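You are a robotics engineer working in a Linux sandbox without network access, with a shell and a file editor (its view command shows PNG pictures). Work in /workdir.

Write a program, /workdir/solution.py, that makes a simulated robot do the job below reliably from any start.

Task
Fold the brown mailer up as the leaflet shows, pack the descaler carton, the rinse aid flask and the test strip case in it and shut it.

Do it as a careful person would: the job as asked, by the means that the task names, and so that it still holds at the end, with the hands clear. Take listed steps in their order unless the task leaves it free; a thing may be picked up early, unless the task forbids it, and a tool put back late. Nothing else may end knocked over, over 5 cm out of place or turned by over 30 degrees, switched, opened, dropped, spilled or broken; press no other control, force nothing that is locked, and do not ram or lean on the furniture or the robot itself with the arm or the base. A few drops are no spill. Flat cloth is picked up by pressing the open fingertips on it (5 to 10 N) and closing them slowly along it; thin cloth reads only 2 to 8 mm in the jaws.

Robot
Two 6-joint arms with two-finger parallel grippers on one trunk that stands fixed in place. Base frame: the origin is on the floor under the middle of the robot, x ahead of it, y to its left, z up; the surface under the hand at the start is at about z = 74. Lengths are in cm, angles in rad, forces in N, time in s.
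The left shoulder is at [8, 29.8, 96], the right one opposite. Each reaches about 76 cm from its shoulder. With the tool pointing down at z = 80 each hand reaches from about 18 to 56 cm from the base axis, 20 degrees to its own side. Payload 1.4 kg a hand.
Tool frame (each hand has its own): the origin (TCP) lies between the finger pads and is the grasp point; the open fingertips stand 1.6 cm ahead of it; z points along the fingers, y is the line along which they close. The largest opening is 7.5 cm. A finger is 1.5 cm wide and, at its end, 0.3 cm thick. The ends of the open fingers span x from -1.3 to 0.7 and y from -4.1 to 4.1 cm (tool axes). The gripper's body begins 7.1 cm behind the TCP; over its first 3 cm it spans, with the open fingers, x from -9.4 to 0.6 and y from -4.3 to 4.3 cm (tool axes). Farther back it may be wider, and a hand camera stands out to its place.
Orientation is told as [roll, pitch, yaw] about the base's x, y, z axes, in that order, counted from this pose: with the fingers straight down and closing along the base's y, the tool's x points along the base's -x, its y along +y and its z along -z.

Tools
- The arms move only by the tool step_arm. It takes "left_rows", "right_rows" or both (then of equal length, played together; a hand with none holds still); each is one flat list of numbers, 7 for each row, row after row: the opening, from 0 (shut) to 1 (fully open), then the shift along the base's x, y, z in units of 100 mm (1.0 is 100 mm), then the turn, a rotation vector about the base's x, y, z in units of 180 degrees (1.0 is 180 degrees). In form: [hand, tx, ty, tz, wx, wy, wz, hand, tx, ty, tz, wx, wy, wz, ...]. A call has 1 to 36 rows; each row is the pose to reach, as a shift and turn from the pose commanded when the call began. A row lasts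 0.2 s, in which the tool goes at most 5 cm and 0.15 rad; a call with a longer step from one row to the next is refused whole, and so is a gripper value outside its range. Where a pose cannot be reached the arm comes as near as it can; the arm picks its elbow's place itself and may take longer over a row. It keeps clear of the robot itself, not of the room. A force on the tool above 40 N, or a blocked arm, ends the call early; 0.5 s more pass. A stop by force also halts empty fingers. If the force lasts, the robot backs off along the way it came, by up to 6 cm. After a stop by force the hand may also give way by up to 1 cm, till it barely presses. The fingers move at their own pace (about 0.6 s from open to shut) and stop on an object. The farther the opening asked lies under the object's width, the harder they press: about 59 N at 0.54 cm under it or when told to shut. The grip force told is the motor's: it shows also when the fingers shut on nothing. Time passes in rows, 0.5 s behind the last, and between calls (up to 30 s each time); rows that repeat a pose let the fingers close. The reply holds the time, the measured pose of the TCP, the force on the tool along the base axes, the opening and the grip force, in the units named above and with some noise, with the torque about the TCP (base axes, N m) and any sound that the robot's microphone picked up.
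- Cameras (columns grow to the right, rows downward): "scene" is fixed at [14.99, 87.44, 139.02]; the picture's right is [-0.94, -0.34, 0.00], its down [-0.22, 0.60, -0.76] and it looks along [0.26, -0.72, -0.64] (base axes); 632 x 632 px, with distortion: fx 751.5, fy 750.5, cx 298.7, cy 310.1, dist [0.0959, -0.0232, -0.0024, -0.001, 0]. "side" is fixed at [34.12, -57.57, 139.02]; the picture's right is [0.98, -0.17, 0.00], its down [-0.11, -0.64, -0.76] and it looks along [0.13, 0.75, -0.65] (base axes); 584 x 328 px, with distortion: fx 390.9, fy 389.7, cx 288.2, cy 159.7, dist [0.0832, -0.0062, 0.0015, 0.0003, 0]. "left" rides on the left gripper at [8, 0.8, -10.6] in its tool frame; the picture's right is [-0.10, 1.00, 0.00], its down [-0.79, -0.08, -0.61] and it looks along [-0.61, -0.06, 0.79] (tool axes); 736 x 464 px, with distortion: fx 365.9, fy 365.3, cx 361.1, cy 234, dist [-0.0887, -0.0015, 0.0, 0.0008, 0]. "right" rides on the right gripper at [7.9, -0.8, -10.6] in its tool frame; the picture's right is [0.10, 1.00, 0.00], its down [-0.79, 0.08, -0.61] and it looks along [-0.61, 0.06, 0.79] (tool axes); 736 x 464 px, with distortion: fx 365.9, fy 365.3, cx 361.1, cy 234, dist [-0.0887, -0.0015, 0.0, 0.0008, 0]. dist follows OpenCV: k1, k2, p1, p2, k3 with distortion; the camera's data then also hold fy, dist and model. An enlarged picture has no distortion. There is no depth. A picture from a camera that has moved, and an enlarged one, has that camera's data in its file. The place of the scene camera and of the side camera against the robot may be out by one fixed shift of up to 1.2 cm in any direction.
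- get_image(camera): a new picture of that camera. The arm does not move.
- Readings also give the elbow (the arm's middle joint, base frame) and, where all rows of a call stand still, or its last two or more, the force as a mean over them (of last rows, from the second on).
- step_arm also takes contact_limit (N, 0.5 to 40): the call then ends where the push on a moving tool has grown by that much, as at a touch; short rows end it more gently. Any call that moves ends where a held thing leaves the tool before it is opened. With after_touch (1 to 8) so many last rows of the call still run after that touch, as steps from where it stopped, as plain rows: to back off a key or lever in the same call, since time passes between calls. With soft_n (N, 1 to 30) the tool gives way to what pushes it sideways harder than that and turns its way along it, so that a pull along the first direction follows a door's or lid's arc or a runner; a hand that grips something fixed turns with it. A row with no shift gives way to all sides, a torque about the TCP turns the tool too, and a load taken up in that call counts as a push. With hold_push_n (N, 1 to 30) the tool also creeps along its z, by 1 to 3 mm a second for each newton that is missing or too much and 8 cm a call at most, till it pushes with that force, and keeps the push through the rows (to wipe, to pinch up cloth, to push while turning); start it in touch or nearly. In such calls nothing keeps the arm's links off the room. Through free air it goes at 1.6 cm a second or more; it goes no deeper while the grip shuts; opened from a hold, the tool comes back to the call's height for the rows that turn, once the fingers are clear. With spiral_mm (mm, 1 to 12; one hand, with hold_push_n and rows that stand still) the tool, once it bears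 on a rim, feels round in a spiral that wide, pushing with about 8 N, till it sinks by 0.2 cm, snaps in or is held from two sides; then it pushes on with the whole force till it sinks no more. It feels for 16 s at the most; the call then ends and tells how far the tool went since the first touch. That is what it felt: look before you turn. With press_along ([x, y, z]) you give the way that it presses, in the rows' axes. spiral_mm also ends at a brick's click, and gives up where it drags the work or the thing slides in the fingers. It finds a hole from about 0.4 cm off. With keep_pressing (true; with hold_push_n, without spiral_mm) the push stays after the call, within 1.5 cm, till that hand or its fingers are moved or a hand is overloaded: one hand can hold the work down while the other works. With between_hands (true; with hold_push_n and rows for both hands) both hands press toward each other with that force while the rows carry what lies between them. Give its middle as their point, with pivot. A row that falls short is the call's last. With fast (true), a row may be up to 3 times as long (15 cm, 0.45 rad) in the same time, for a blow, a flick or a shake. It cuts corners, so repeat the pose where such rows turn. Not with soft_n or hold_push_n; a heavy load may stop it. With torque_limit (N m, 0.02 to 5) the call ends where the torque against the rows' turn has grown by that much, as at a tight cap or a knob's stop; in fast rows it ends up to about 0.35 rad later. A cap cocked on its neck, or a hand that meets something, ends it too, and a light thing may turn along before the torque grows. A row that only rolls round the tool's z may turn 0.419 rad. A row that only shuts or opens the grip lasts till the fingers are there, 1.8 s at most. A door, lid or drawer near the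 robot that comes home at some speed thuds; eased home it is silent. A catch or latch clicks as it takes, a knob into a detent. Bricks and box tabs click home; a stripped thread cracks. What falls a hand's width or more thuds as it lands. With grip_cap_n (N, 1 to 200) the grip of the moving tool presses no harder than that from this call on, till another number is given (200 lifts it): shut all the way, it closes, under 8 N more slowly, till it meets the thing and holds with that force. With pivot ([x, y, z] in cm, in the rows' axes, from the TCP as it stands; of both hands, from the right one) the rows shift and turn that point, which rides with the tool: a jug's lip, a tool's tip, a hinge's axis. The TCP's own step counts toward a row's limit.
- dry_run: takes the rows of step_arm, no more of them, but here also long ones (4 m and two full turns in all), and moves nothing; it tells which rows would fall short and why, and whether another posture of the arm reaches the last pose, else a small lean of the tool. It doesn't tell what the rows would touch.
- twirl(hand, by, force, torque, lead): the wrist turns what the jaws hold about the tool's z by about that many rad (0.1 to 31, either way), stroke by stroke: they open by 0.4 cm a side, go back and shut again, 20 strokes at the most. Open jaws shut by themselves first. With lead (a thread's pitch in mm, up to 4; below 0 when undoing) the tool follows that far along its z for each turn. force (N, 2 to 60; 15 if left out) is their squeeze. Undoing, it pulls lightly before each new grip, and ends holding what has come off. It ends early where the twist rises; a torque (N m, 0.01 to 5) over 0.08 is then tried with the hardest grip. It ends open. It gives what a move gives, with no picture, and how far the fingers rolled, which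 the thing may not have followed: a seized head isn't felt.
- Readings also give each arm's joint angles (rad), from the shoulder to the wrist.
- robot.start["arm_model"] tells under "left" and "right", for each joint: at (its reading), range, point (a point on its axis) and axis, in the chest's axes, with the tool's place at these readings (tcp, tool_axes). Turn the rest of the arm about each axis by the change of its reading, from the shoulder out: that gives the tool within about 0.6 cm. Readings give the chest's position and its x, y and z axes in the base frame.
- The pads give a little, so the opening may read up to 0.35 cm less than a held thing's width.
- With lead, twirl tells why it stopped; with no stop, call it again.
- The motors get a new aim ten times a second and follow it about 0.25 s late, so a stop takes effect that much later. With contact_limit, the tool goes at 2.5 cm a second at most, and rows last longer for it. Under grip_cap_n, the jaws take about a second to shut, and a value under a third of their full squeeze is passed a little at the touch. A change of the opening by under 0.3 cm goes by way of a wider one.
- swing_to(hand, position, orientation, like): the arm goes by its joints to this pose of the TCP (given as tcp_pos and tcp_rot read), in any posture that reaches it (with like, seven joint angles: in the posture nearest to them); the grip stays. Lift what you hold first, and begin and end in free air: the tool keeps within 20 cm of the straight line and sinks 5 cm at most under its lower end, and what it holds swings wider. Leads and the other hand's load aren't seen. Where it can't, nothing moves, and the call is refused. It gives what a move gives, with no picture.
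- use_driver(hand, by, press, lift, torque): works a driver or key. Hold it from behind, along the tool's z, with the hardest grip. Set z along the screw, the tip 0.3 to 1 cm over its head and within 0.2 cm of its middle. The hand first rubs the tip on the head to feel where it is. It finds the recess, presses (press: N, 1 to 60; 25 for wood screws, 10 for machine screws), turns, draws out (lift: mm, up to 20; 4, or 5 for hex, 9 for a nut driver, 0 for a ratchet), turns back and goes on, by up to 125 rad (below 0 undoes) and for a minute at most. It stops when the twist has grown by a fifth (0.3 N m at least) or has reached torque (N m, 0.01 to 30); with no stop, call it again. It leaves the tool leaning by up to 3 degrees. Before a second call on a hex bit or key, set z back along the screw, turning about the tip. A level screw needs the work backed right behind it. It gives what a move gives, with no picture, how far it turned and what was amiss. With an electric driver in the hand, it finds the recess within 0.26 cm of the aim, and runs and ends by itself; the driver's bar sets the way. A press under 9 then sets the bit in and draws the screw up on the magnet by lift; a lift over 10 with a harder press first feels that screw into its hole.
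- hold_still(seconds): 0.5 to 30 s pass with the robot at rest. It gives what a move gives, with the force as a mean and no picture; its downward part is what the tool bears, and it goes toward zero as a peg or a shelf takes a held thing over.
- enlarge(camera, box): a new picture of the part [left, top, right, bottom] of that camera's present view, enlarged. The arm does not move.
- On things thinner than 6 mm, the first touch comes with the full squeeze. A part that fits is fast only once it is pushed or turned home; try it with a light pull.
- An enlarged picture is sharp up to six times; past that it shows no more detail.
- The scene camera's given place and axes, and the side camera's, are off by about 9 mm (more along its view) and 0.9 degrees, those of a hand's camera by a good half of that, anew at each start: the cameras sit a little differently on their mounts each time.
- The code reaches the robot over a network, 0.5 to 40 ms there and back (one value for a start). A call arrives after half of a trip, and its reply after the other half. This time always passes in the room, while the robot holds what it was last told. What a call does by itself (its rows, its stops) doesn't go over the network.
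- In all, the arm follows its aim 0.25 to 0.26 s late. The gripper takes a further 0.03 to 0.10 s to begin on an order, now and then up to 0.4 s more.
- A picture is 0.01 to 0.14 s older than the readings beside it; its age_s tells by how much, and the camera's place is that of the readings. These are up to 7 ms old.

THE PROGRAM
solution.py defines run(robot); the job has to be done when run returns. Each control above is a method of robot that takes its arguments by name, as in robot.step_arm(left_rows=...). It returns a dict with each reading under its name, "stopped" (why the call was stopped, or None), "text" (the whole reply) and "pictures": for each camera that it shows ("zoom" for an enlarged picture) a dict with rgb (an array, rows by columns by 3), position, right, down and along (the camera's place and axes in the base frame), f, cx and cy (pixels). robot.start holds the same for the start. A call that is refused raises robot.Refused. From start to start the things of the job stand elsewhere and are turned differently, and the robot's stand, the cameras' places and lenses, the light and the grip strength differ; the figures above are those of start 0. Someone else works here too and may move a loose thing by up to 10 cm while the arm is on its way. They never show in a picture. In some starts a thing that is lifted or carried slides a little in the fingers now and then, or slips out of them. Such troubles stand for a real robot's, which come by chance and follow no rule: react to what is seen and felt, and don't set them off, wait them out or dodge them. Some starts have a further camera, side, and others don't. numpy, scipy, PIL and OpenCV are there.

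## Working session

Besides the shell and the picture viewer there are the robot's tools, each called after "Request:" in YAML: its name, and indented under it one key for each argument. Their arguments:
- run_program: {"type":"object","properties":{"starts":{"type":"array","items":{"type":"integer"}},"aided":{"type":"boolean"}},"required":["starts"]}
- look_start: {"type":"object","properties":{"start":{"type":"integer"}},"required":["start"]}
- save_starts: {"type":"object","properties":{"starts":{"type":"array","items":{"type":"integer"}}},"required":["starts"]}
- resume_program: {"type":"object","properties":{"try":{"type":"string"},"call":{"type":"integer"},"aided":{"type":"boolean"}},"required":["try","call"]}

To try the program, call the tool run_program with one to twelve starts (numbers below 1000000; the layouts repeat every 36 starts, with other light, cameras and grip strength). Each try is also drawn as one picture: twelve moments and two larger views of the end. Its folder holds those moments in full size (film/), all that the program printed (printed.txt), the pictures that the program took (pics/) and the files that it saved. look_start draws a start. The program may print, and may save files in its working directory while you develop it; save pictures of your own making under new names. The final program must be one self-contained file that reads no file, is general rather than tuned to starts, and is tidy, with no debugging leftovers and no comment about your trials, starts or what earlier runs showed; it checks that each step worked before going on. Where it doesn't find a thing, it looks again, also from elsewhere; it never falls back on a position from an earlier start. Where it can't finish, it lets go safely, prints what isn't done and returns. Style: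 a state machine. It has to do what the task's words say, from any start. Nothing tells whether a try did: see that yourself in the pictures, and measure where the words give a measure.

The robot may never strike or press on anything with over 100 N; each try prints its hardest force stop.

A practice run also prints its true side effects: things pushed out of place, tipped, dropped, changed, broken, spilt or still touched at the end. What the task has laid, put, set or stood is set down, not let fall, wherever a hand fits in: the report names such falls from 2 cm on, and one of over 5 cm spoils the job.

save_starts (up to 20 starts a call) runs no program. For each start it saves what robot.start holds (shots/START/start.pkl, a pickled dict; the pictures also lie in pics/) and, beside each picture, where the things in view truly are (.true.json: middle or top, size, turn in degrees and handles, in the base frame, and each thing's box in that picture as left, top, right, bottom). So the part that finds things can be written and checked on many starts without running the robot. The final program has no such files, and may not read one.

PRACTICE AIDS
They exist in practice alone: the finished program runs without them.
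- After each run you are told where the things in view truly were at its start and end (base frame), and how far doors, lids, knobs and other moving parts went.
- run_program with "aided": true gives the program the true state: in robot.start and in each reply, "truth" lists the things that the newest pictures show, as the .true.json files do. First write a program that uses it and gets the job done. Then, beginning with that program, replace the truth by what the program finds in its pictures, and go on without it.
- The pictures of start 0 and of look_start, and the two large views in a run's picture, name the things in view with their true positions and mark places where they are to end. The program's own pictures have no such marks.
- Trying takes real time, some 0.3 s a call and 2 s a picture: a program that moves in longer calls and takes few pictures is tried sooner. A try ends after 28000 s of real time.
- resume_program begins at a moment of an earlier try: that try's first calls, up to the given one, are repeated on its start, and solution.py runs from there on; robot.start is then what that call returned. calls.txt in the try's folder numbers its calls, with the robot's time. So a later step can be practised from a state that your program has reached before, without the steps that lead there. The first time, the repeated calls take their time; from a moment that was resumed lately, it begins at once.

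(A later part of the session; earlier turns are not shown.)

View /workdir/runs/043_start20/film.png

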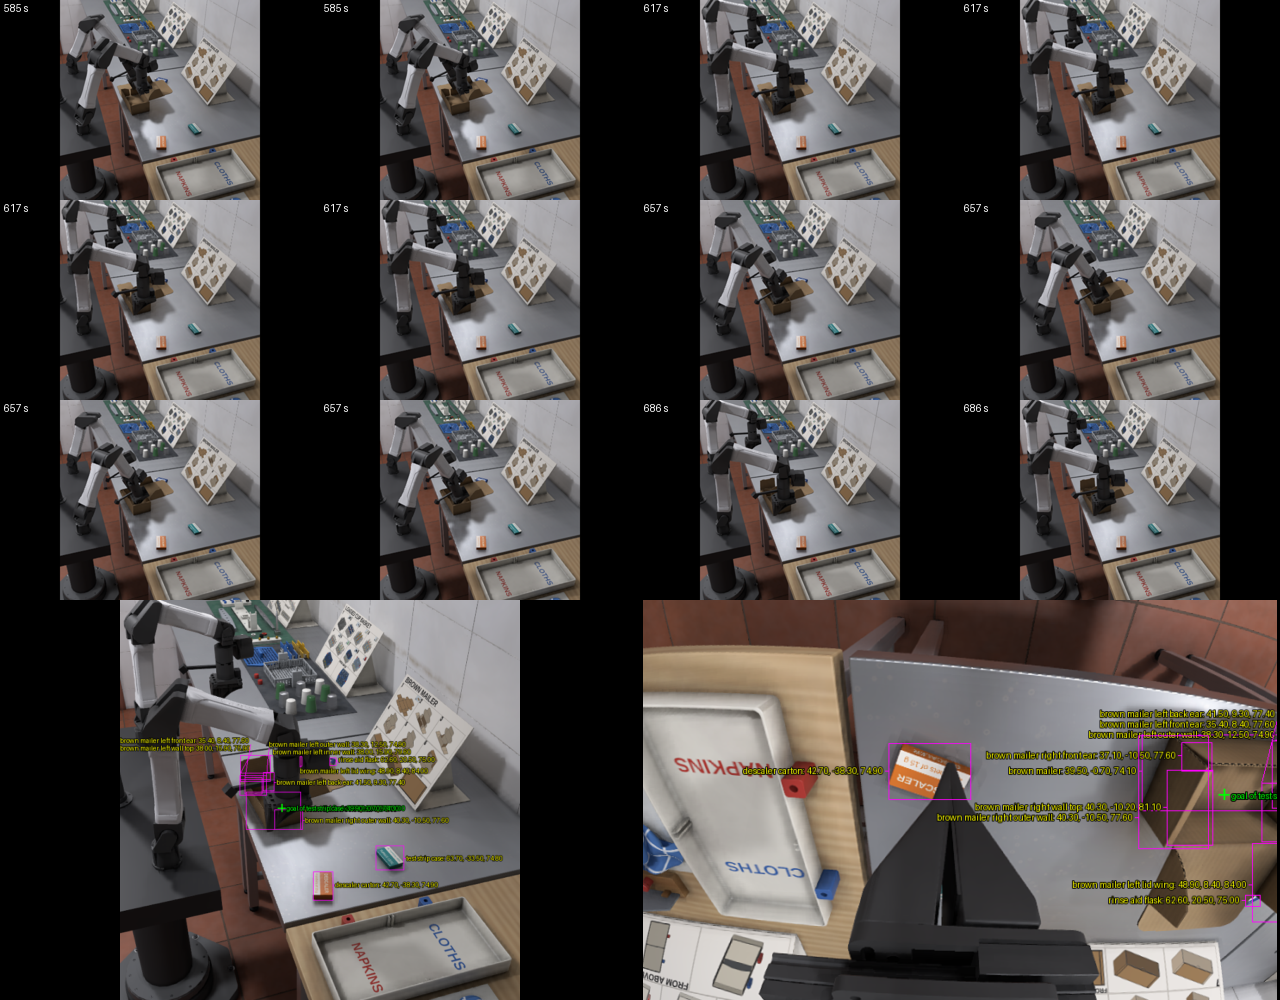

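```bash
cd /workdir; head -24 runs/029_start20/printed.txt | cut -c1-220; echo; head -30 runs/028_start20/printed.txt | cut -c1-220; cat sim/model.py
```

```text
resumed h1 486.6 486.6
propped   t500 [38.4, -0.3, 74.2] y-87.0 t0 BW=91 FW=84 LBE=87 LFE=90 LLW=101 L=-85 RBE=88 | e [ 0.22  0.58 -0.09] w [ 1. -0.  0.] F [ 0. -1. 15.] g 0.22 55.7
met       t508 [38.4, -0.3, 74.2] y-87.0 t0 BW=91 FW=84 LBE=87 LFE=90 LLW=101 RIW=12 | e [ 0.33  0.15 -0.4 ] w [ 0. -1. -0.] F [ 5.  2. -1.] g 0.0 38.6
lift      t511 [38.4, -0.2, 74.2] y-87.0 t0 BW=91 LBE=87 LFE=90 LLW=101 RBE=88 RFE=90 RIW=46 ROW=24 RWT=15 | e [ 0.09  0.11 -0.47] w [-0. -1. -1.] F [2. 3. 0.] g 0.0 38.0
curl      t514 [38.4, -0.2, 74.1] y-88.0 t0 BW=91 LBE=87 LFE=90 LLW=101 RBE=90 RFE=90 RIW=52 ROW=90 RWT=38 | e [-0.05  0.35  0.08] w [ 1. -0. -1.] F [ 2. -1.  3.] g 7.48 0.0
home      t515 [38.4, -0.2, 74.1] y-88.0 t0 BW=91 LBE=87 LFE=90 LLW=101 RBE=90 RFE=90 RIW=47 ROW=90 RWT=45 | e [-0.05  0.19 -0.13] w [-0. -0. -0.] F [ 1. -1. -0.] g 4.48 0.5
notch     t516 [38.3, -0.1, 74.1] y-88.0 t0 LBE=88 LFE=90 LLW=101 RBE=90 RFE=90 RIW=48 RLW=92 ROW=90 RWT=48 | e [ 0.35 -0.3  -0.91] w [-0. -1. -1.] F [ 2. -1.  5.] g 3.12 2.6
press 8   t517 [38.3, -0.1, 74.1] y-88.0 t0 BW=91 LBE=88 LFE=90 LLW=101 RBE=90 RFE=90 RIW=57 ROW=90 RWT=61 | e [ 0.22 -0.26 -0.37] w [-0. -2. -1.] F [ 1. -0. 10.] g 3.17 2.8
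press 17  t518 [38.3, -0.1, 74.1] y-88.0 t0 BW=91 LBE=88 LFE=90 LLW=101 RBE=90 RFE=90 RIW=73 ROW=90 RWT=67 | e [0.09 0.32 0.61] w [ 1. -1. -1.] F [-3.  3. 12.] g 3.15 6.1
  !! 520.1 stopped in row 4 (right hand): the held thing left the tool; the commanded pose is now the measured one
press 26  t520 [38.3, -0.1, 74.1] y-88.0 t0 BW=91 LBE=88 LFE=90 LLW=101 RBE=89 RFE=89 RIW=58 ROW=87 RWT=78 | e [0. 0. 0.] w [0. 0. 0.] F [-1. -0.  2.] g 4.44 0.9
held      t525 [38.4, -0.4, 74.2] y-88.0 t0 BW=91 LBE=87 LFE=90 LLW=101 RBE=89 RFE=89 RIW=82 ROW=88 RWT=66 | e [ 0.07 -0.05 -0.11] w [-1.  0. -0.] F [-2.  0.  0.] g 3.17 11.6
closing   t527 [38.4, -0.4, 74.2] y-88.0 t0 BW=91 LBE=87 LFE=90 LLW=101 RBE=89 RFE=89 RIW=80 ROW=88 RWT=70 | e [-0.32  0.8   1.22] w [ 1.  3. -1.] F [-3.  1. 17.] g 3.0 15.5
swing 28  t528 [38.4, -0.4, 74.2] y-88.0 t0 BW=91 LBE=87 LFE=90 LLW=101 RBE=89 RFE=89 RIW=75 ROW=89 RWT=85 | e [-0.34  0.9   1.36] w [ 1.  2. -1.] F [-4.  3. 14.] g 2.5 14.3
swing 18  t529 [38.3, -0.4, 74.2] y-88.0 t0 BW=91 LBE=87 LFE=90 LLW=101 RBE=90 RFE=89 RIW=75 ROW=89 RWT=90 | e [-0.17  0.94  1.45] w [ 2.  1. -1.] F [-2.  2. 16.] g 2.05 11.7
swing 9   t530 [38.3, -0.4, 74.2] y-88.0 t0 BW=91 LBE=87 LFE=90 LLW=101 RBE=90 RFE=89 RIW=75 ROW=89 RWT=90 | e [0.05 1.05 1.43] w [ 3. -1. -1.] F [ 0.  1. 20.] g 1.98 16.4
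swing 0   t531 [38.3, -0.4, 74.2] y-88.0 t0 FW=84 LBE=87 LFE=90 LLW=101 RBE=90 RFE=89 RIW=76 ROW=89 RWT=89 | e [0.4  0.84 1.34] w [ 3. -2.  0.] F [ 1.  1. 21.] g 2.04 19.3
shut      t532 [38.1, -0.4, 74.2] y-88.0 t0 BW=91 LBE=87 LFE=90 LLW=101 RBE=90 RFE=90 RIW=112 ROW=90 RWT=68 | e [-0.07  1.41  2.21] w [ 4. -0.  1.] F [-1.  2. 17.] g 0.82 55.1
left      t536 [38.5, -0.7, 74.2] y-86.0 t0 BW=91 LBE=86 LFE=90 LLW=101 RBE=89 RFE=89 RIW=61 ROW=51 RWT=49

resumed ears 439.8 439.8
gripped   t448 [34.8, -0.2, 74.1] y-89.0 t0 BW=77 FW=83 LBE=89 LFE=91 L=-86 RBE=88 RFE=91 | e [-0.34  0.05 -0.28] w [-0.  1.  0.] F [ 0. -1.  5.] g 0.26 54.6
carried   t453 [38.6, 0.3, 74.1] y-90.0 t0 BW=76 FW=84 LBE=89 LFE=91 L=-86 RBE=88 RFE=91 | e [-0.16 -0.06 -0.26] w [-0.  0. -0.] F [1. 0. 9.] g 0.26 54.9
placed    t455 [38.6, 0.3, 74.1] y-90.0 t0 BW=76 FW=84 LBE=89 LFE=91 LLW=101 L=-86 RBE=88 RFE=91
pry right inner wall right (0, 1, 0, 30) 1.0
pressed   t469 [38.6, 0.3, 74.1] y-90.0 t0 BW=76 FW=84 L=-86 RBE=88 RFE=91 RLW=92 | e [-0.27 -0.05  0.08] w [-0.  1.  0.] F [-0.  1. 23.] g 7.43 0.1
pinched   t470 [38.6, 0.0, 74.2] y-90.0 t0 BW=76 FW=84 L=-85 RBE=88 RFE=90 RLW=92 | e [-0.29  0.08  0.15] w [0. 0. 0.] F [ 2. -2. 22.] g 6.41 11.3
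tilted    t474 [38.6, 0.0, 74.2] y-90.0 t0 BW=76 FW=84 L=-85 RBE=88 RFE=90 RIW=32 RLW=92 | e [ 0.08 -0.01  0.05] w [ 0. -0.  0.] F [ 1. -3. 22.] g 6.36 9.5
pried     t477 [38.6, 0.0, 74.2] y-90.0 t0 BW=76 FW=84 L=-85 RBE=88 RFE=90 RIW=11 RLW=92
met       t495 [38.8, -0.1, 74.1] y-90.0 t0 BW=76 FW=84 LBE=89 LFE=90 L=-85 RFE=90 RIW=12 | e [ 0.16 -0.16 -0.59] w [-1. -1. -1.] F [ 5.  2. -2.] g 0.0 41.4
lift      t496 [38.8, -0.1, 74.1] y-90.0 t0 BW=76 FW=84 LBE=89 LFE=90 RBE=88 RFE=90 RIW=24 ROW=2 RWT=8 | e [ 0.54 -0.19 -0.65] w [-1. -2. -1.] F [ 3.  0. -2.] g 0.0 41.2
lift      t497 [38.8, -0.1, 74.1] y-90.0 t0 BW=76 FW=84 LBE=89 LFE=90 RBE=88 RFE=90 RIW=27 ROW=11 RWT=10 | e [ 0.57 -0.24 -0.66] w [-1. -2. -1.] F [ 2.  0. -2.] g 0.0 41.5
lift      t498 [38.8, -0.1, 74.1] y-90.0 t0 BW=76 FW=84 LBE=89 LFE=90 RBE=88 RFE=90 RIW=36 ROW=16 RWT=15 | e [ 0.32 -0.2  -0.57] w [-1. -1. -1.] F [ 2. -0. -1.] g 0.0 41.2
lift      t500 [38.8, -0.1, 74.1] y-90.0 t0 BW=76 FW=84 LBE=89 LFE=90 RBE=88 RFE=90 RIW=46 ROW=26 RWT=15 | e [ 0.34 -0.19 -0.58] w [-1. -1. -1.] F [ 2.  1. -1.] g 0.0 41.4
curl      t501 [38.8, -0.1, 74.1] y-90.0 t0 BW=76 FW=84 LBE=89 LFE=90 RBE=88 RFE=90 RIW=39 ROW=45 RWT=12 | e [ 0.51 -0.11 -0.64] w [-1. -1. -1.] F [ 2. -0. -2.] g 0.0 41.7
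curl      t502 [38.8, -0.1, 74.1] y-90.0 t0 BW=76 FW=84 LBE=89 LFE=90 RBE=88 RFE=90 RIW=33 ROW=65 RWT=9 | e [ 0.66 -0.21 -0.75] w [-1. -1. -1.] F [ 0.  0. -2.] g 0.0 41.5
curl      t503 [38.8, -0.1, 74.1] y-90.0 t0 BW=76 FW=84 LBE=89 LFE=90 RBE=88 RFE=90 RIW=40 ROW=79 RWT=12 | e [ 0.47 -0.07  0.03] w [ 0. -1. -1.] F [1. 0. 2.] g 2.96 0.6
curl      t504 [38.8, -0.1, 74.1] y-90.0 t0 BW=76 FW=84 LBE=89 LFE=90 RBE=90 RFE=91 RIW=46 ROW=90 RWT=15 | e [ 0.54  0.22 -0.2 ] w [ 0. -1. -1.] F [-0. -0.  5.] g 7.49 1.0
curl      t505 [38.8, -0.1, 74.1] y-90.0 t0 BW=76 FW=84 LBE=89 LFE=90 RBE=92 RFE=96 RIW=62 ROW=91 RWT=30 | e [0.02 0.23 0.2 ] w [ 1. -0. -0.] F [ 4. -2.  4.] g 7.48 0.4
home      t506 [38.8, -0.1, 74.1] y-90.0 t0 BW=76 FW=84 LBE=89 LFE=90 RBE=90 RFE=91 RIW=70 ROW=90 RWT=26 | e [-0.13 -0.07 -0.01] w [-0.  0. -0.] F [ 0. -1. -1.] g 4.5 0.5
down      t507 [38.8, -0.1, 74.1] y-90.0 t0 BW=76 FW=84 LBE=89 LFE=90 RBE=92 RFE=94 RIW=96 ROW=91 RWT=27 | e [-0.26  0.05  0.42] w [ 0.  1. -0.] F [ 2. -1.  3.] g 3.87 0.4
down      t508 [38.8, -0.1, 74.1] y-90.0 t0 BW=76 FW=84 LBE=89 LFE=90 RBE=90 RFE=91 RIW=116 ROW=90 RWT=27 | e [-0.38 -0.02  0.34] w [ 0.  1. -0.] F [ 2. -2.  3.] g 2.92 1.0
down      t510 [38.8, -0.1, 74.1] y-90.0 t0 BW=76 FW=84 LBE=89 LFE=90 RBE=90 RFE=91 RIW=124 ROW=90 RWT=32 | e [-0.26  0.14  0.1 ] w [ 0.  1. -1.] F [ 2. -3.  4.] g 2.12 6.0
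down      t511 [38.8, -0.1, 74.1] y-90.0 t0 BW=76 FW=84 LBE=89 LFE=90 RBE=90 RFE=90 RIW=124 ROW=90 RWT=43 | e [-0.12  0.04 -0.19] w [ 0.  0. -0.] F [ 2. -4.  4.] g 1.47 20.7
shut      t513 [38.8, -0.1, 74.1] y-90.0 t0 BW=76 FW=84 LBE=89 LFE=90 RBE=90 RFE=90 RIW=124 ROW=90 RWT=54 | e [ 0.15  0.05 -0.46] w [ 0. -0. -0.] F [ 2. -4.  5.] g 0.8 45.2
left      t515 [38.8, -0.1, 74.1] y-90.0 t0 BW=76 FW=84 LBE=89 LFE=90 RBE=89 RFE=90 RIW=72 ROW=51 RWT=25
side      t525 [38.8, -0.1, 74.1] y-90.0 t0 LBE=89 LFE=90 RBE=89 RFE=90 RIW=72 RLW=92 ROW=51 RWT=25
"""own offline model of the cell (design aid only)"""
import numpy as np, mujoco
from scipy.spatial import ConvexHull
from scipy.spatial.transform import Rotation as Ro
D=np.pi/180
T=0.15
def mir(p): return [(-x,y) for x,y in p]
def flip(p): return [(x,-y) for x,y in p]
def sym(p): return p+mir(p)[::-1]
EAR=[(9.49,5.68),(14.2,5.68),(14.62,6.08),(14.62,10.5),(12.1,11.95),(9.49,12.18)]
WING=[(8.72,12.57),(9.9,12.7),(11.0,13.1),(12.9,14.6),(14.7,16.85),(14.72,19.9),(8.72,22.05)]
# name: parent, pivot(x,y), axis(x,y), outline, crease length
PAN={'base':(None,(0,0),None,sym([(9.82,-5.39),(9.82,5.39)]),0),
 'front wall':('base',(0,-5.39),(-1,0),sym([(9.49,-12.3),(9.49,-5.39)]),19),
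 'back wall':('base',(0,5.39),(1,0),sym([(9.49,5.39),(9.49,12.3)]),19),
 'lid':('back wall',(0,12.3),(1,0),sym([(8.72,12.3),(8.72,22.76)]),17.4),
 'tuck flap':('lid',(0,22.76),(1,0),sym([(8.35,22.76),(8.35,26.6),(7.6,28.3),(5.9,29.0)]),16.7)}
for nm,s in (('right',1),('left',-1)):
    f=(lambda p:p) if s>0 else mir
    PAN[nm+' front ear']=('front wall',(s*9.49,0),(0,-s),f(flip(EAR)),6.4)
    PAN[nm+' back ear']=('back wall',(s*9.49,0),(0,-s),f(EAR),6.4)
    PAN[nm+' lid wing']=('lid',(s*8.72,0),(0,-s),f(WING),9.5)
    PAN[nm+' outer wall']=('base',(s*9.82,0),(0,-s),f([(9.82,-5.5),(16.73,-5.5),(16.73,5.5),(9.82,5.5)]),10.8)
    PAN[nm+' wall top']=(nm+' outer wall',(s*16.73,0),(0,-s),f([(16.73,-5.13),(17.41,-5.13),(17.41,5.13),(16.73,5.13)]),10.3)
    PAN[nm+' inner wall']=(nm+' wall top',(s*17.41,0),(0,-s),f([(17.41,-5.13),(24.12,-4.82),(24.12,4.82),(17.41,5.13)]),10.3)
ITEMS={'descaler carton':((8.5,5,1.8),0.05,'.9 .4 .1 1'),'rinse aid flask':((9.1,4.6,2),0.06,'.1 .25 .8 1'),'test strip case':((7.6,4.4,1.6),0.03,'.05 .55 .5 1')}
V=lambda a:' '.join('%.6g'%x for x in np.ravel(a))
C=lambda *a:V(np.array(a,float)/100)
TIP=[(0.6,0,1.6),(-0.6,0,1.6),(0.6,0.3,1.6),(-0.6,0.3,1.6),(-1.75,0,0.3),(-1.75,0.35,0.3),(0.6,0,-1.15),(0.6,0.88,-1.15),(-1,0.88,-1.15),(-3.05,0,-1.15),(-3.05,0.45,-1.15)]
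MID=[(0.6,0,-1.15),(0.6,0.88,-1.15),(-1,0.88,-1.15),(-3.05,0,-1.15),(-3.05,0.45,-1.15),(-4.9,0,-3.2),(-4.9,0.7,-3.2),(0.6,2.85,-5.3),(-2,2.85,-5.3),(0.6,0,-6.8),(0.6,2.6,-6.8),(-5,0,-6.8),(-5,2,-6.8)]
TAIL=[(-4.9,0,-3.2),(-4.9,0.7,-3.2),(-6.35,0,-4.2),(-9.5,0,-5.25),(-9.5,0.8,-5.25),(-9.5,0,-6.8),(-9.5,1,-6.8),(-4.9,0,-6.8),(-4.9,2,-6.8)]
def xml(c,yaw,items,edge=22,mu_f=1.0,mu_c=0.45):
    asset=[]; 
    def panel(n):
        par,pv,ax,out,L=PAN[n]; p0=PAN[par][1] if par else (0,0); k=n.replace(' ','_')
        asset.append('<mesh name="%s" vertex="%s"/>'%(k,C(*[(x-pv[0],y-pv[1],z) for x,y in out for z in (-T,T)])))
        s='<body name="%s" '%k
        if par: s+='pos="%s"><joint name="%s" axis="%d %d 0" range="%d %d" damping="%g" armature="1e-5" stiffness="%g" solreflimit="0.004 1" solimplimit="0.99 0.999 0.001"/>'%(C(pv[0]-p0[0],pv[1]-p0[1],0),k,*ax,-140,100 if ('top' in n or 'inner' in n) else 172,L*6e-4,L*0.02)
        else: s+='pos="%s" euler="0 0 %g"><freejoint name="base"/>'%(C(c[0],c[1],74.15),yaw)
        s+='<geom name="%s" type="mesh" mesh="%s" density="170" friction="%g" rgba=".76 .6 .4 1"/>'%(k,k,mu_c)
        return s+''.join(panel(m) for m in PAN if PAN[m][0]==n)+'</body>'
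    blank=panel('base'); arms=''; act=''; eq=''
    for i,(nm,P) in enumerate((('tip',TIP),('mid',MID),('tail',TAIL))):
        for s in (1,-1): asset.append('<mesh name="%s%d" vertex="%s"/>'%(nm,s,C(*[(x,s*y,z) for x,y,z in P])))
    for h,sg,ct,ca in (('left',1,2,5),('right',-1,4,3)):
        g='priority="1" solimp="0.97 0.998 0.0004" contype="%d" conaffinity="%d" rgba="%s" friction="%g"'%(ct,ca,'.25 .25 .3 1' if sg>0 else '.32 .25 .25 1',mu_f)
        J=lambda i,ax,fr,kd:'<joint name="%s%d" axis="%s" frictionloss="%g" damping="%g" armature="0.03" solreffriction="0.004 1" solimpfriction="0.999 0.9999 0.001"/>'%(h,i,V(ax),fr,kd)
        I=lambda m:'<inertial pos="0 0 0" mass="%g" diaginertia="%s"/>'%(m,V([m*2e-3]*3))
        fing=''.join('<body name="%s_f%d" gravcomp="1"><joint name="%s_f%d" type="slide" axis="0 %d 0" range="0 0.0375" damping="60" armature="0.5"/>%s%s</body>'%(h,s,h,s,s,I(0.05),''.join('<geom name="%s_%s%d" type="mesh" mesh="%s%d" condim="4" %s/>'%(h,n,s,n,s,g) for n in ('tip','mid','tail'))) for s in (1,-1))
        arms+=f'''<body pos="{C(6,30*sg,96)}" gravcomp="1">{J(0,(0,0,-sg),.35,5)}{I(.5)}
<body pos="{C(2,0,0)}" gravcomp="1">{J(1,(0,1,0),1.8,5)}{I(1)}<geom name="{h}_upper" type="capsule" fromto="{C(0,0,0,0,0,26.4)}" size=".035" {g}/>
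<body pos="{C(0,0,26.4)}" gravcomp="1">{J(2,(0,1,0),1.26,5)}{I(1)}<geom name="{h}_fore" type="capsule" fromto="{C(-6,0,5,-6,0,24.5)}" size=".032" {g}/>
<body pos="{C(-6,0,24.5)}" gravcomp="1">{J(3,(0,1,0),.16,1.5)}{I(.5)}<geom name="{h}_j4" type="cylinder" fromto="{C(0,-3.5,0,0,3.5,0)}" size=".031" {g}/>
<body pos="{C(0,0,7.4)}" euler="0 180 0" gravcomp="1"><geom name="{h}_j5" type="cylinder" fromto="{C(2,0,0,7.5,0,0)}" size=".029" {g}/>{I(.3)}
<body euler="{-sg*90} 0 0" gravcomp="1">{J(4,(sg,0,0),.1,1.5)}{I(.3)}
<body euler="0 180 0" gravcomp="1">{J(5,(0,0,-sg),.1,1.5)}{I(.4)}<geom name="{h}_cyl" type="cylinder" fromto="{C(0,0,-3,0,0,8)}" size=".0295" {g}/>
<body name="{h}_tcp" pos="{C(4.4,0,16.63)}" gravcomp="1">{I(.1)}<geom name="{h}_plate" type="box" pos="{C(-4.4,0,-7.85)}" size="{C(5,4.3,.75)}" {g}/>
<geom name="{h}_cam" type="box" pos="{C(8.7,.8*sg,-11.5)}" euler="0 -37.6 0" size="{C(1.2,1.2,1.2)}" {g}/><geom name="{h}_stalk" type="capsule" fromto="{C(-2,0,-13,7.5,.8*sg,-13)}" size=".009" {g}/>{fing}</body></body></body></body></body></body></body></body>'''
        for i,k in enumerate((80,80,80,10,10,10)): act+='<position name="%s%d" joint="%s%d" kp="%g" forcerange="-28 28"/>'%(h,i,h,i,k)
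        act+='<position name="%s_g" joint="%s_f1" kp="80000" forcerange="-90 118"/>'%(h,h)
        eq+='<joint joint1="%s_f1" joint2="%s_f-1" solref="0.004 1" solimp="0.99 0.999 0.001"/>'%(h,h)
    its=''.join('<body name="%s" pos="%s" euler="0 0 %g"><freejoint/><geom name="%s" type="box" size="%s" mass="%g" friction="0.5" rgba="%s"/></body>'%(n.replace(' ','_'),C(x,y,74+ITEMS[n][0][2]/2),a,n.replace(' ','_'),C(*np.array(ITEMS[n][0])/2),ITEMS[n][1],ITEMS[n][2]) for n,(x,y,a) in items.items())
    ex=''.join('<exclude body1="%s_outer_wall" body2="%s_inner_wall"/>'%(s,s) for s in ('left','right'))
    ex+=''.join('<exclude body1="%s_%s" body2="%s"/>'%(s,a,b) for s in ('left','right') for a,b in (('inner_wall','base'),))
    for s in ('left','right'):
        k=1 if s=='right' else -1
        eq+='<connect name="%s_latch" site1="%s_a" site2="%s_b" active="false" solref="0.01 1"/>'%(s,s,s)
        blank=blank.replace('<geom name="%s_inner_wall"'%s,'<site name="%s_a" pos="%s"/><geom name="%s_inner_wall"'%(s,C(k*6.8,0,0),s)).replace('<geom name="base"','<site name="%s_b" pos="%s"/><geom name="base"'%(s,C(k*9.14,0,0.11)))
    return f'''<mujoco><compiler angle="degree"/><option timestep="0.002" integrator="implicitfast" cone="elliptic" impratio="5"><flag multiccd="enable"/></option>
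<default><geom solref="0.004 1" solimp="0.98 0.995 0.001" conaffinity="7"/></default><asset>{''.join(asset)}</asset>
<worldbody><geom name="look" type="box" contype="0" conaffinity="0" pos="{C(edge+40,0,72)}" size="{C(40,70,2)}" rgba=".45 .46 .48 1"/><geom name="table" type="plane" pos="0 0 .74" size="1 1 1" friction="{mu_c}"/>{arms}{blank}{its}</worldbody>
<contact>{ex}</contact><equality>{eq}</equality><actuator>{act}</actuator></mujoco>'''
```

```bash
cd /workdir; cat sim/robot.py sim/go.py sim/run; cat dev/v1.py
```

```text
import sys,os; sys.path.insert(0,os.path.dirname(__file__))
import numpy as np, mujoco, cv2, pickle, copy
from model import *
import importlib.util
K={}; exec(open('/workdir/dev/base.py').read(),K)
ik,fk,jac,rot,rvec,to_rpy,LO,HI=[K[n] for n in 'ik fk jac rot rvec to_rpy LO HI'.split()]
HANDS=('left','right'); KP=np.array([80,80,80,10,10,10.])
class Refused(Exception): pass
class Sim:
    Refused=Refused
    def __init__(s,c=(40,0),yaw=-90,items={},edge=22,seed=None,err=0,stiff=1,**kw):
        s.m=mujoco.MjModel.from_xml_string(xml(c,yaw,items,edge,**kw)); s.d=mujoco.MjData(s.m); m=s.m; s.items=list(items)
        s.names=[n for n in PAN if n!='base']; s.jid=np.array([m.joint(n.replace(' ','_')).id for n in s.names]); s.ja=m.jnt_qposadr[s.jid]
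        m.jnt_stiffness[s.jid]*=stiff
        s.rest=np.zeros(len(s.jid)); s.ref=s.rest.copy()
        s.qa={h:np.array([m.joint(h+str(i)).qposadr[0] for i in range(6)]) for h in HANDS}; s.ca={h:m.actuator(h+'0').id for h in HANDS}
        rng=np.random.default_rng(seed); s.off={h:err*rng.normal(size=6)*np.array([.25,.25,.25,.4,.4,2])*D for h in HANDS}
        s.cmd={}; s.g={h:1. for h in HANDS}; s.gnow={h:1. for h in HANDS}; s.qt={}
        for h,p in (('left',(29,27,100)),('right',(29,-27,100))):
            s.cmd[h]=(np.array(p,float),K['DOWN']); q=ik(h,*s.cmd[h]); s.d.qpos[s.qa[h]]=q+s.off[h]; s.qt[h]=q; s.d.ctrl[s.ca[h]:s.ca[h]+7]=[*(q+s.off[h]),0.0375]
            for k in (1,-1): s.d.joint('%s_f%d'%(h,k)).qpos=0.0375
        s.frames=[]; s.hits={}; s.sounds=[]; s.calls=0; s.maxf=0; s.every=0; s.tnext=0
        mujoco.mj_forward(m,s.d); s.start=s.reply(None); s.start['pictures']={}
    def set_angles(s,a):
        for n,v in a.items():
            i=s.names.index(n); s.d.qpos[s.ja[i]]=s.rest[i]=s.ref[i]=v*D
        s.m.qpos_spring[s.ja]=s.rest; mujoco.mj_forward(s.m,s.d); s.start=s.reply(None); s.start['pictures']={}
    def crease(s,dt):
        q=s.d.qpos[s.ja]; r=s.rest; up=q>r
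        a=np.minimum(0.49*q,q-6*D); b=np.minimum(0.595*q,q-6*D)
        rn=np.where(up,np.maximum(r,np.minimum(a,q)),r); rn=np.where(up&(rn<b),rn+(b-rn)*dt/5.5,rn)
        s.ref=np.where(rn>r,rn,s.ref)
        lo=s.ref-0.53*np.maximum(s.ref-q-np.where(s.ref>10*D,2.5,9)*D,0)
        s.rest=np.where(~up,np.minimum(rn,lo),rn); s.m.qpos_spring[s.ja]=s.rest
        for k in HANDS:
            e=s.m.equality(k+'_latch').id
            if not s.d.eq_active[e] and np.linalg.norm(s.d.site(k+'_a').xpos-s.d.site(k+'_b').xpos)<0.002: s.d.eq_active[e]=1; s.sounds.append('click')
    def q(s,h): return s.d.qpos[s.qa[h]]-s.off[h]
    def wrench(s,h):
        tau=s.d.actuator_force[s.ca[h]:s.ca[h]+6]-s.m.dof_damping[s.qa[h]]*s.d.qvel[s.qa[h]]; J=jac(h,s.q(h)); J[:3]/=100
        return -np.linalg.lstsq(J.T,tau,rcond=1e-3)[0]
    def advance(s,T,q1=None):
        n=int(round(T/0.01)); q0=dict(s.qt)
        for i in range(n):
            for h in HANDS:
                if q1 and h in q1: s.qt[h]=q0[h]+(q1[h]-q0[h])*(i+1)/n
                c=s.d.ctrl[s.ca[h]:s.ca[h]+6]; c+=(s.qt[h]+s.off[h]-c)*0.08
                s.gnow[h]+=np.clip(s.g[h]-s.gnow[h],-1/60,1/60); s.d.ctrl[s.ca[h]+6]=max(0.0004,0.0375*s.gnow[h])
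            mujoco.mj_step(s.m,s.d,5); s.crease(0.01)
        s.note()
        if s.every and s.d.time>=s.tnext: s.tnext=s.d.time+s.every; s.snap()
    def note(s):
        f=np.zeros(6)
        for i,c in enumerate(s.d.contact):
            a,b=s.m.geom(c.geom1).name,s.m.geom(c.geom2).name
            ra,rb=[x.split('_')[-1].rstrip('-1') in ('mid','tail','plate','cam','stalk','cyl','j4','j5','fore','upper','tip') for x in (a,b)]
            if not(ra or rb): continue
            if rb and not ra: a,b=b,a
            mujoco.mj_contactForce(s.m,s.d,i,f)
            if f[0]>0.1 and (ra and rb or 'tip' not in a):
                e=s.hits.setdefault((a,b),[s.d.time,s.d.time,0]); e[1]=s.d.time; e[2]=max(e[2],f[0])
    def report(s):
        if s.hits: print('   hits:','; '.join('%s/%s t%.0f-%.0f %.1fN'%(*k,*v) for k,v in s.hits.items()))
        s.hits={}
    def truth(s):
        b=s.d.body('base'); R=b.xmat.reshape(3,3)
        out=[dict(name='brown mailer',centre=[round(float(x),1) for x in b.xpos*100],yaw=round(float(np.arctan2(R[1,0],R[0,0])/D)),tilt=round(float(np.arccos(min(1,R[2,2]))/D)))]
        out+=[dict(name='brown mailer '+n,now=round(float(s.d.qpos[a]/D),1)) for n,a in zip(s.names,s.ja)]
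        for n in s.items:
            b=s.d.body(n.replace(' ','_')); R=b.xmat.reshape(3,3); out.append(dict(name=n,centre=[round(float(x),1) for x in b.xpos*100],yaw=round(float(np.arctan2(R[1,0],R[0,0])/D)),tilt=round(float(np.arccos(min(1,R[2,2]))/D))))
        return out
    def reply(s,stopped,text=''):
        r=dict(t=round(s.d.time,1),stopped=stopped,text=text+''.join('\nsound: '+x for x in s.sounds),truth=s.truth(),pictures={}); s.sounds=[]; r['text']='t:'+r['text']
        for h in HANDS:
            q=s.q(h); p,R=fk(h,q); w=s.wrench(h)
            r.update({h+'_tcp_pos':list(p.round(2)),h+'_tcp_rot':list(to_rpy(R).round(3)),h+'_force':list(w[:3].round(1)),h+'_torque':list(w[3:].round(2)),h+'_joint angles':list(np.insert(q,2,0).round(3)),
              h+'_gripper_width':round(float(200*s.d.joint(h+'_f1').qpos[0]),2),h+'_gripper_force':round(max(0,float(-s.d.actuator_force[s.ca[h]+6]/2)),1)})
        return r
    def step_arm(s,left_rows=None,right_rows=None,grip_cap_n=None,**kw):
        rows={h:np.reshape(r,(-1,7)) for h,r in (('left',left_rows),('right',right_rows)) if r is not None}; c0=dict(s.cmd); s.calls+=1; stopped=None; text=''
        for h,r in rows.items():
            if len(r)>36: raise Refused('rows')
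            d=np.diff(np.vstack([np.zeros(7),r]),axis=0)
            if np.linalg.norm(d[:,1:4],axis=1).max()>0.5: raise Refused('step too long')
            Rs=[np.eye(3)]+[rot(x[4:]*np.pi) for x in r]
            if max(np.linalg.norm(rvec(b@a.T)) for a,b in zip(Rs,Rs[1:]))>0.151: raise Refused('turn too long')
            if grip_cap_n: s.m.actuator_forcerange[s.ca[h]+6]=(-2*min(59,grip_cap_n),118)
        for i in range(len(next(iter(rows.values())))):
            q1={}
            for h,r in rows.items():
                s.cmd[h]=(c0[h][0]+10*r[i,1:4],rot(r[i,4:]*np.pi)@c0[h][1]); s.g[h]=r[i,0]; q=ik(h,*s.cmd[h])
                if q is None or (q<LO-1e-3).any() or (q>HI+1e-3).any(): text='\nrow out of reach'
                else: q1[h]=q
            s.advance(0.2,q1)
            f=max(np.linalg.norm(s.wrench(h)[:3]) for h in rows); s.maxf=max(s.maxf,f)
            if f>40: stopped='force'; text='\nforce stop'
            if text:
                for h in rows: s.qt[h]=s.q(h); s.cmd[h]=fk(h,s.qt[h])
                break
        s.advance(0.5)
        return s.reply(stopped,text)
    def hold_still(s,seconds):
        for i in range(int(np.ceil(seconds/0.5))): s.advance(0.5)
        return s.reply(None)
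    def get_image(s,camera): return dict(truth=s.truth(),pictures={camera:None})
    def snap(s,tag=''): s.frames.append((s.d.geom_xpos.copy(),s.d.geom_xmat.copy(),'%s t%.1f'%(tag,s.d.time),s.d.body('base').xpos.copy(),s.d.body('base').xmat.copy()))
    def save(s): return pickle.dumps({k:v for k,v in s.__dict__.items() if k not in('frames','faces')})
    def load(s,b): s.__dict__.update(pickle.loads(b)); s.frames=[]
    def hulls(s):
        m=s.m; s.faces=[]
        for i in range(m.ngeom):
            t=m.geom_type[i]; z=m.geom_size[i]
            if t==7: a=m.mesh_vertadr[m.geom_dataid[i]]; v=m.mesh_vert[a:a+m.mesh_vertnum[m.geom_dataid[i]]].astype(float)
            elif t==6: v=np.array([[a,b,c] for a in(-1,1) for b in(-1,1) for c in(-1,1)])*z
            else: v=np.array([[z[0]*np.cos(a),z[0]*np.sin(a),c*z[1]] for a in np.arange(10)*np.pi/5 for c in(-1,1)])
            H=ConvexHull(v); F=[]
            for e in np.unique(H.equations.round(4),axis=0):
                p=v[abs(v@e[:3]+e[3])<1.5e-4]
                if len(p)<3: continue
                c=p.mean(0); u=p[0]-c; w=np.cross(e[:3],u); F.append((p[np.argsort(np.arctan2((p-c)@w,(p-c)@u))],e[:3]))
            s.faces.append(F)
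    def draw(s,fr,az,el,span=44,W=400,H=300,at=(0,0,8),yaw=None):
        """orthographic; az=0 looks from the box's front"""
        if not hasattr(s,'faces'): s.hulls()
        X,M,tag,bp,bm=fr; y=np.arctan2(bm[3],bm[0]) if yaw is None else yaw*D; B=rot([0,0,y]); c=np.array([bp[0],bp[1],.74])+B@np.array(at)/100
        R=rot([0,0,y+az*D])@rot([-el*D,0,0]); E=np.c_[R[:,0],-R[:,2],R[:,1]]; k=W/span*100
        im=np.full((H,W,3),235,np.uint8); Z=np.full((H,W),9.,np.float32); U,Vv=np.meshgrid(np.arange(W,dtype=np.float32),np.arange(H,dtype=np.float32))
        for i,F in enumerate(s.faces):
            G=M[i].reshape(3,3)
            if s.m.geom(i).name.endswith(('upper','fore','table')): continue
            for p,n in F:
                n=E.T@G@n
                if n[2]>-0.02: continue
                q=(p@G.T+X[i]-c)@E; uv=q[:,:2]*k+(W/2,H/2); a=np.maximum(np.floor(uv.min(0)).astype(int),0); b=np.minimum(np.ceil(uv.max(0)).astype(int)+1,(W,H))
                if (b<=a).any(): continue
                mk=np.zeros((b[1]-a[1],b[0]-a[0]),np.uint8); P=((uv-a)*16).round().astype(np.int32); cv2.fillConvexPoly(mk,P,1,8,4); cv2.polylines(mk,[P],True,2,1,8,4)
                sl=np.s_[a[1]:b[1],a[0]:b[0]]; z=np.clip(q[0,2]-(n[0]*(U[sl]-uv[0,0])+n[1]*(Vv[sl]-uv[0,1]))/k/n[2],q[:,2].min(),q[:,2].max())
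                ok=(mk>0)&(z<Z[sl]+2e-4); Z[sl][ok]=z[ok]; col=s.m.geom_rgba[i,2::-1]*255*(0.75+0.45*(n@[-.35,-.6,-.7]))
                im[sl][ok]=np.clip(col,0,255); im[sl][ok&(mk==2)]=np.clip(col*0.55,0,255)
        cv2.putText(im,tag,(3,13),0,0.45,(0,0,200),1); return im
    def film(s,out,views=((25,30),),cols=4,n=None,**kw):
        fr=s.frames
        if n and len(fr)>n: fr=[fr[int(round(i))] for i in np.linspace(0,len(fr)-1,n)]
        ims=[s.draw(f,*v,**kw) for f in fr for v in views]; ims+=[ims[0]*0]*(-len(ims)%cols)
        cv2.imwrite(out,np.vstack([np.hstack(ims[i:i+cols]) for i in range(0,len(ims),cols)]))
import sys; sys.path.insert(0,'/workdir/sim')
from robot import *
def load(*files):
    N={}
    for f in ('base',)+files: exec(compile(open('/workdir/dev/%s.py'%f).read(),f,'exec'),N)
    return N
def attempt(f,*a):
    try: f(*a)
    except RuntimeError as e:
        import traceback; print('FAIL',e,[x.lineno for x in traceback.extract_tb(e.__traceback__)])
#!/bin/bash
cd /workdir; PYTHONPATH=/workdir/sim:/workdir/dev:$PYTHONPATH OMP_NUM_THREADS=1 OPENBLAS_NUM_THREADS=1 exec python3 "$@"
HALF=0.15
def mirrored(p,sx=1,sy=1):
    q=[(sx*x,sy*y) for x,y in p]; return q if sx*sy>0 else q[::-1]
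def both(p): return p+mirrored(p,-1)
EAR=[(9.49,5.68),(14.2,5.68),(14.62,6.08),(14.62,10.5),(12.1,11.95),(9.49,12.18)]
WING=[(8.72,12.57),(9.9,12.7),(11.0,13.1),(12.9,14.6),(14.7,16.85),(14.72,19.9),(8.72,22.05)]
PANELS={'base':(None,(0,0),(0,0),both([(9.82,-5.39),(9.82,5.39)])),
 'front wall':('base',(0,-5.39),(-1,0),both([(9.49,-12.3),(9.49,-5.39)])),
 'back wall':('base',(0,5.39),(1,0),both([(9.49,5.39),(9.49,12.3)])),
 'lid':('back wall',(0,12.3),(1,0),both([(8.72,12.3),(8.72,22.76)])),
 'tuck flap':('lid',(0,22.76),(1,0),both([(8.35,22.76),(8.35,26.6),(7.6,28.3),(5.9,29.0)]))}
for nm,k in (('right',1),('left',-1)):
    PANELS[nm+' front ear']=('front wall',(k*9.49,0),(0,-k),mirrored(EAR,k,-1))
    PANELS[nm+' back ear']=('back wall',(k*9.49,0),(0,-k),mirrored(EAR,k))
    PANELS[nm+' lid wing']=('lid',(k*8.72,0),(0,-k),mirrored(WING,k))
    PANELS[nm+' outer wall']=('base',(k*9.82,0),(0,-k),mirrored([(9.82,-5.5),(16.73,-5.5),(16.73,5.5),(9.82,5.5)],k))
    PANELS[nm+' wall top']=(nm+' outer wall',(k*16.73,0),(0,-k),mirrored([(16.73,-5.13),(17.41,-5.13),(17.41,5.13),(16.73,5.13)],k))
    PANELS[nm+' inner wall']=(nm+' wall top',(k*17.41,0),(0,-k),mirrored([(17.41,-5.13),(24.3,-4.82),(24.3,4.82),(17.41,5.13)],k))
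NAMES=list(PANELS)
def edge_points(gap=0.45):
    out=[]
    def add(i,poly,skip):
        for a,b in zip(poly,poly[1:]+poly[:1]):
            a,b=A(*a),A(*b); L=np.linalg.norm(b-a); t=(b-a)/L; n=max(1,int(L/gap))
            for u in (np.arange(n)+0.5)/n:
                p=a+(b-a)*u
                if not skip(p,A(t[1],-t[0])): out.append((i,*p,t[1],-t[0]))
    polys=[np.array(v[3],np.float32) for v in PANELS.values()]
    for i,(n,v) in enumerate(PANELS.items()):
        kin=[j for j,m in enumerate(NAMES) if m==v[0] or PANELS[m][0]==n]
        add(i,v[3],lambda p,o:any(cv2.pointPolygonTest(polys[j],tuple(p+0.05*o),False)>0 for j in kin) or (n=='front wall' and abs(p[0])<1.2) or ('inner' in n and abs(o[0])>0.9 and 1.5<abs(p[1])<4.1))
    for sx in (1,-1):
        for sy in (1,-1): add(0,mirrored([(9.1,1.7),(9.1,3.95),(9.55,3.95),(9.55,1.7)],sx,sy),lambda p,o:False)
    out=np.array(out); return out[:,0].astype(int),out[:,1:3],out[:,3:5]
E_PANEL,E_AT,E_OUT=edge_points()
def panel_frames(angle):
    R=np.empty((len(NAMES),3,3)); t=np.empty((len(NAMES),3)); R[0]=np.eye(3); t[0]=(0,0,HALF)
    for i,n in enumerate(NAMES[1:],1):
        par,pv,ax,_=PANELS[n]; j=NAMES.index(par); pv=A(*pv,0); Q=cv2.Rodrigues(A(*ax,0)*angle[i]*D)[0]
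        R[i]=R[j]@Q; t[i]=t[j]+R[j]@(pv-Q@pv)
    return R,t
def features(rgb):
    c=np.log(cv2.GaussianBlur(rgb.astype(np.float32),(0,0),0.7)+12)
    return np.dstack([c.mean(2),c[...,0]-c[...,2],c[...,0]-c[...,1]])
def remap(F,uv):
    uv=np.nan_to_num(uv,nan=-99).astype(np.float32); return cv2.remap(F,uv[...,0],uv[...,1],cv2.INTER_LINEAR)
def moved(k,x,about):
    Q=rot(x[3:6]*D); return dict(k,position=about+Q@(k['position']-about)+x[:3],right=Q@k['right'],down=Q@k['down'],along=Q@k['along'])
def in_frame(k,F):
    return dict(k,position=F.R.T@(k['position']-F.c),**{a:F.R.T@k[a] for a in ('right','down','along')})
def rim(k,angle):
    R,t=panel_frames(angle); Re=R[E_PANEL]; P=np.einsum('nij,nj->ni',Re[:,:,:2],E_AT)+t[E_PANEL]
    P=P+Re[:,:,2]*HALF*np.sign(np.einsum('ni,ni->n',k['position']-P,Re[:,:,2]))[:,None]
    O=np.einsum('nij,nj->ni',Re[:,:,:2],E_OUT); T=np.cross(O,Re[:,:,2])
    uv=project(k,P); d=project(k,P+0.05*T)-uv; n=np.c_[d[:,1],-d[:,0]]/np.linalg.norm(d,axis=1)[:,None]
    n*=np.sign(((project(k,P+0.05*O)-uv)*n).sum(1))[:,None]
    return P,uv,n
def search(Fe,uv,n,w):
    s=np.arange(-w-3,w+4); pr=remap(Fe,uv[:,None]+n[:,None]*s[None,:,None])
    inside=pr[:,:-6]; g=pr[:,4:-2]-pr[:,2:-4]
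    card=(inside[...,1]>0.2)&(inside[...,1]<0.75)&(inside[...,2]<0.33)&(pr[:,6:,0]>0)
    e=np.hypot(np.minimum(g[...,0],0),2.0*np.minimum(g[...,1],0)+0*g[...,2])+2*np.maximum(g[...,2],0)
    return s[3:-3],e*card
def fit_camera(k,angle,log=False):
    Fe=features(k['rgb']); about=k['position']+15*k['along']; x=np.zeros(6)
    P,uv,n=rim(k,angle); ok=np.isfinite(n[:,0]); s,e=search(Fe,uv[ok],n[ok],60); e=cv2.GaussianBlur(cv2.dilate(np.minimum(e,0.3),np.ones((1,5))),(0,0),2.0,sigmaY=0.01)
    c=uv[ok]-(k['cx'],k['cy']); J=np.array([((project(moved(k,d,about),P[ok])-uv[ok])*n[ok]).sum(1) for d in np.r_[[np.r_[k['right'],0,0,0]],[np.r_[k['down'],0,0,0]],[np.r_[0,0,0,0,0,1.]],[np.r_[k['along'],0,0,0]]]*0.1]).T*10
    J=np.nan_to_num(J); g=np.stack(np.meshgrid(np.arange(-2,2.1,.2),np.arange(-2,2.1,.2),np.arange(-6,6.1,1),[-.6,0,.6]),-1).reshape(-1,4)
    idx=np.clip(np.rint(g@J.T).astype(int)+60,0,120); b=g[e[np.arange(len(e)),idx].sum(1).argmax()]
    x[:3]=b[0]*k['right']+b[1]*k['down']+b[3]*k['along']; x[5]=b[2]
    for w in (14,10,7,5,4,3,3):
        kk=moved(k,x,about); P,uv,n=rim(kk,angle); ok=np.isfinite(n[:,0]); P,uv,n=P[ok],uv[ok],n[ok]
        s,e=search(Fe,uv,n,w); i=np.clip((np.minimum(e,0.35)*np.exp(-(s/w)**2)+0.05*e).argmax(1),1,2*w-1); r=np.arange(len(e)); a,b,c=e[r,i-1],e[r,i],e[r,i+1]
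        d=s[i]+np.clip(0.5*(a-c)/np.minimum(a-2*b+c,-1e-6),-1,1); ok=b>0.12; P,uv,n,d=P[ok],uv[ok],n[ok],d[ok]
        J=np.array([((project(moved(k,x+0.02*u,about),P)-uv)*n).sum(1)/0.02 for u in np.eye(6)]).T; J=np.nan_to_num(J); dx=np.zeros(6); L=np.diag(1/A(1,1,1,3,3,3)**2)
        for it in range(5):
            W=1/(1+((d-J@dx)/(w/(2+it/2)))**2)**2; dx=np.linalg.solve(J.T@(J*W[:,None])+L,J.T@(W*d)-L@x)
        x=x+dx
    res=d-J@dx; return moved(k,x,about),x,(abs(res)<1.5).sum(),len(res),np.median(abs(res))
```

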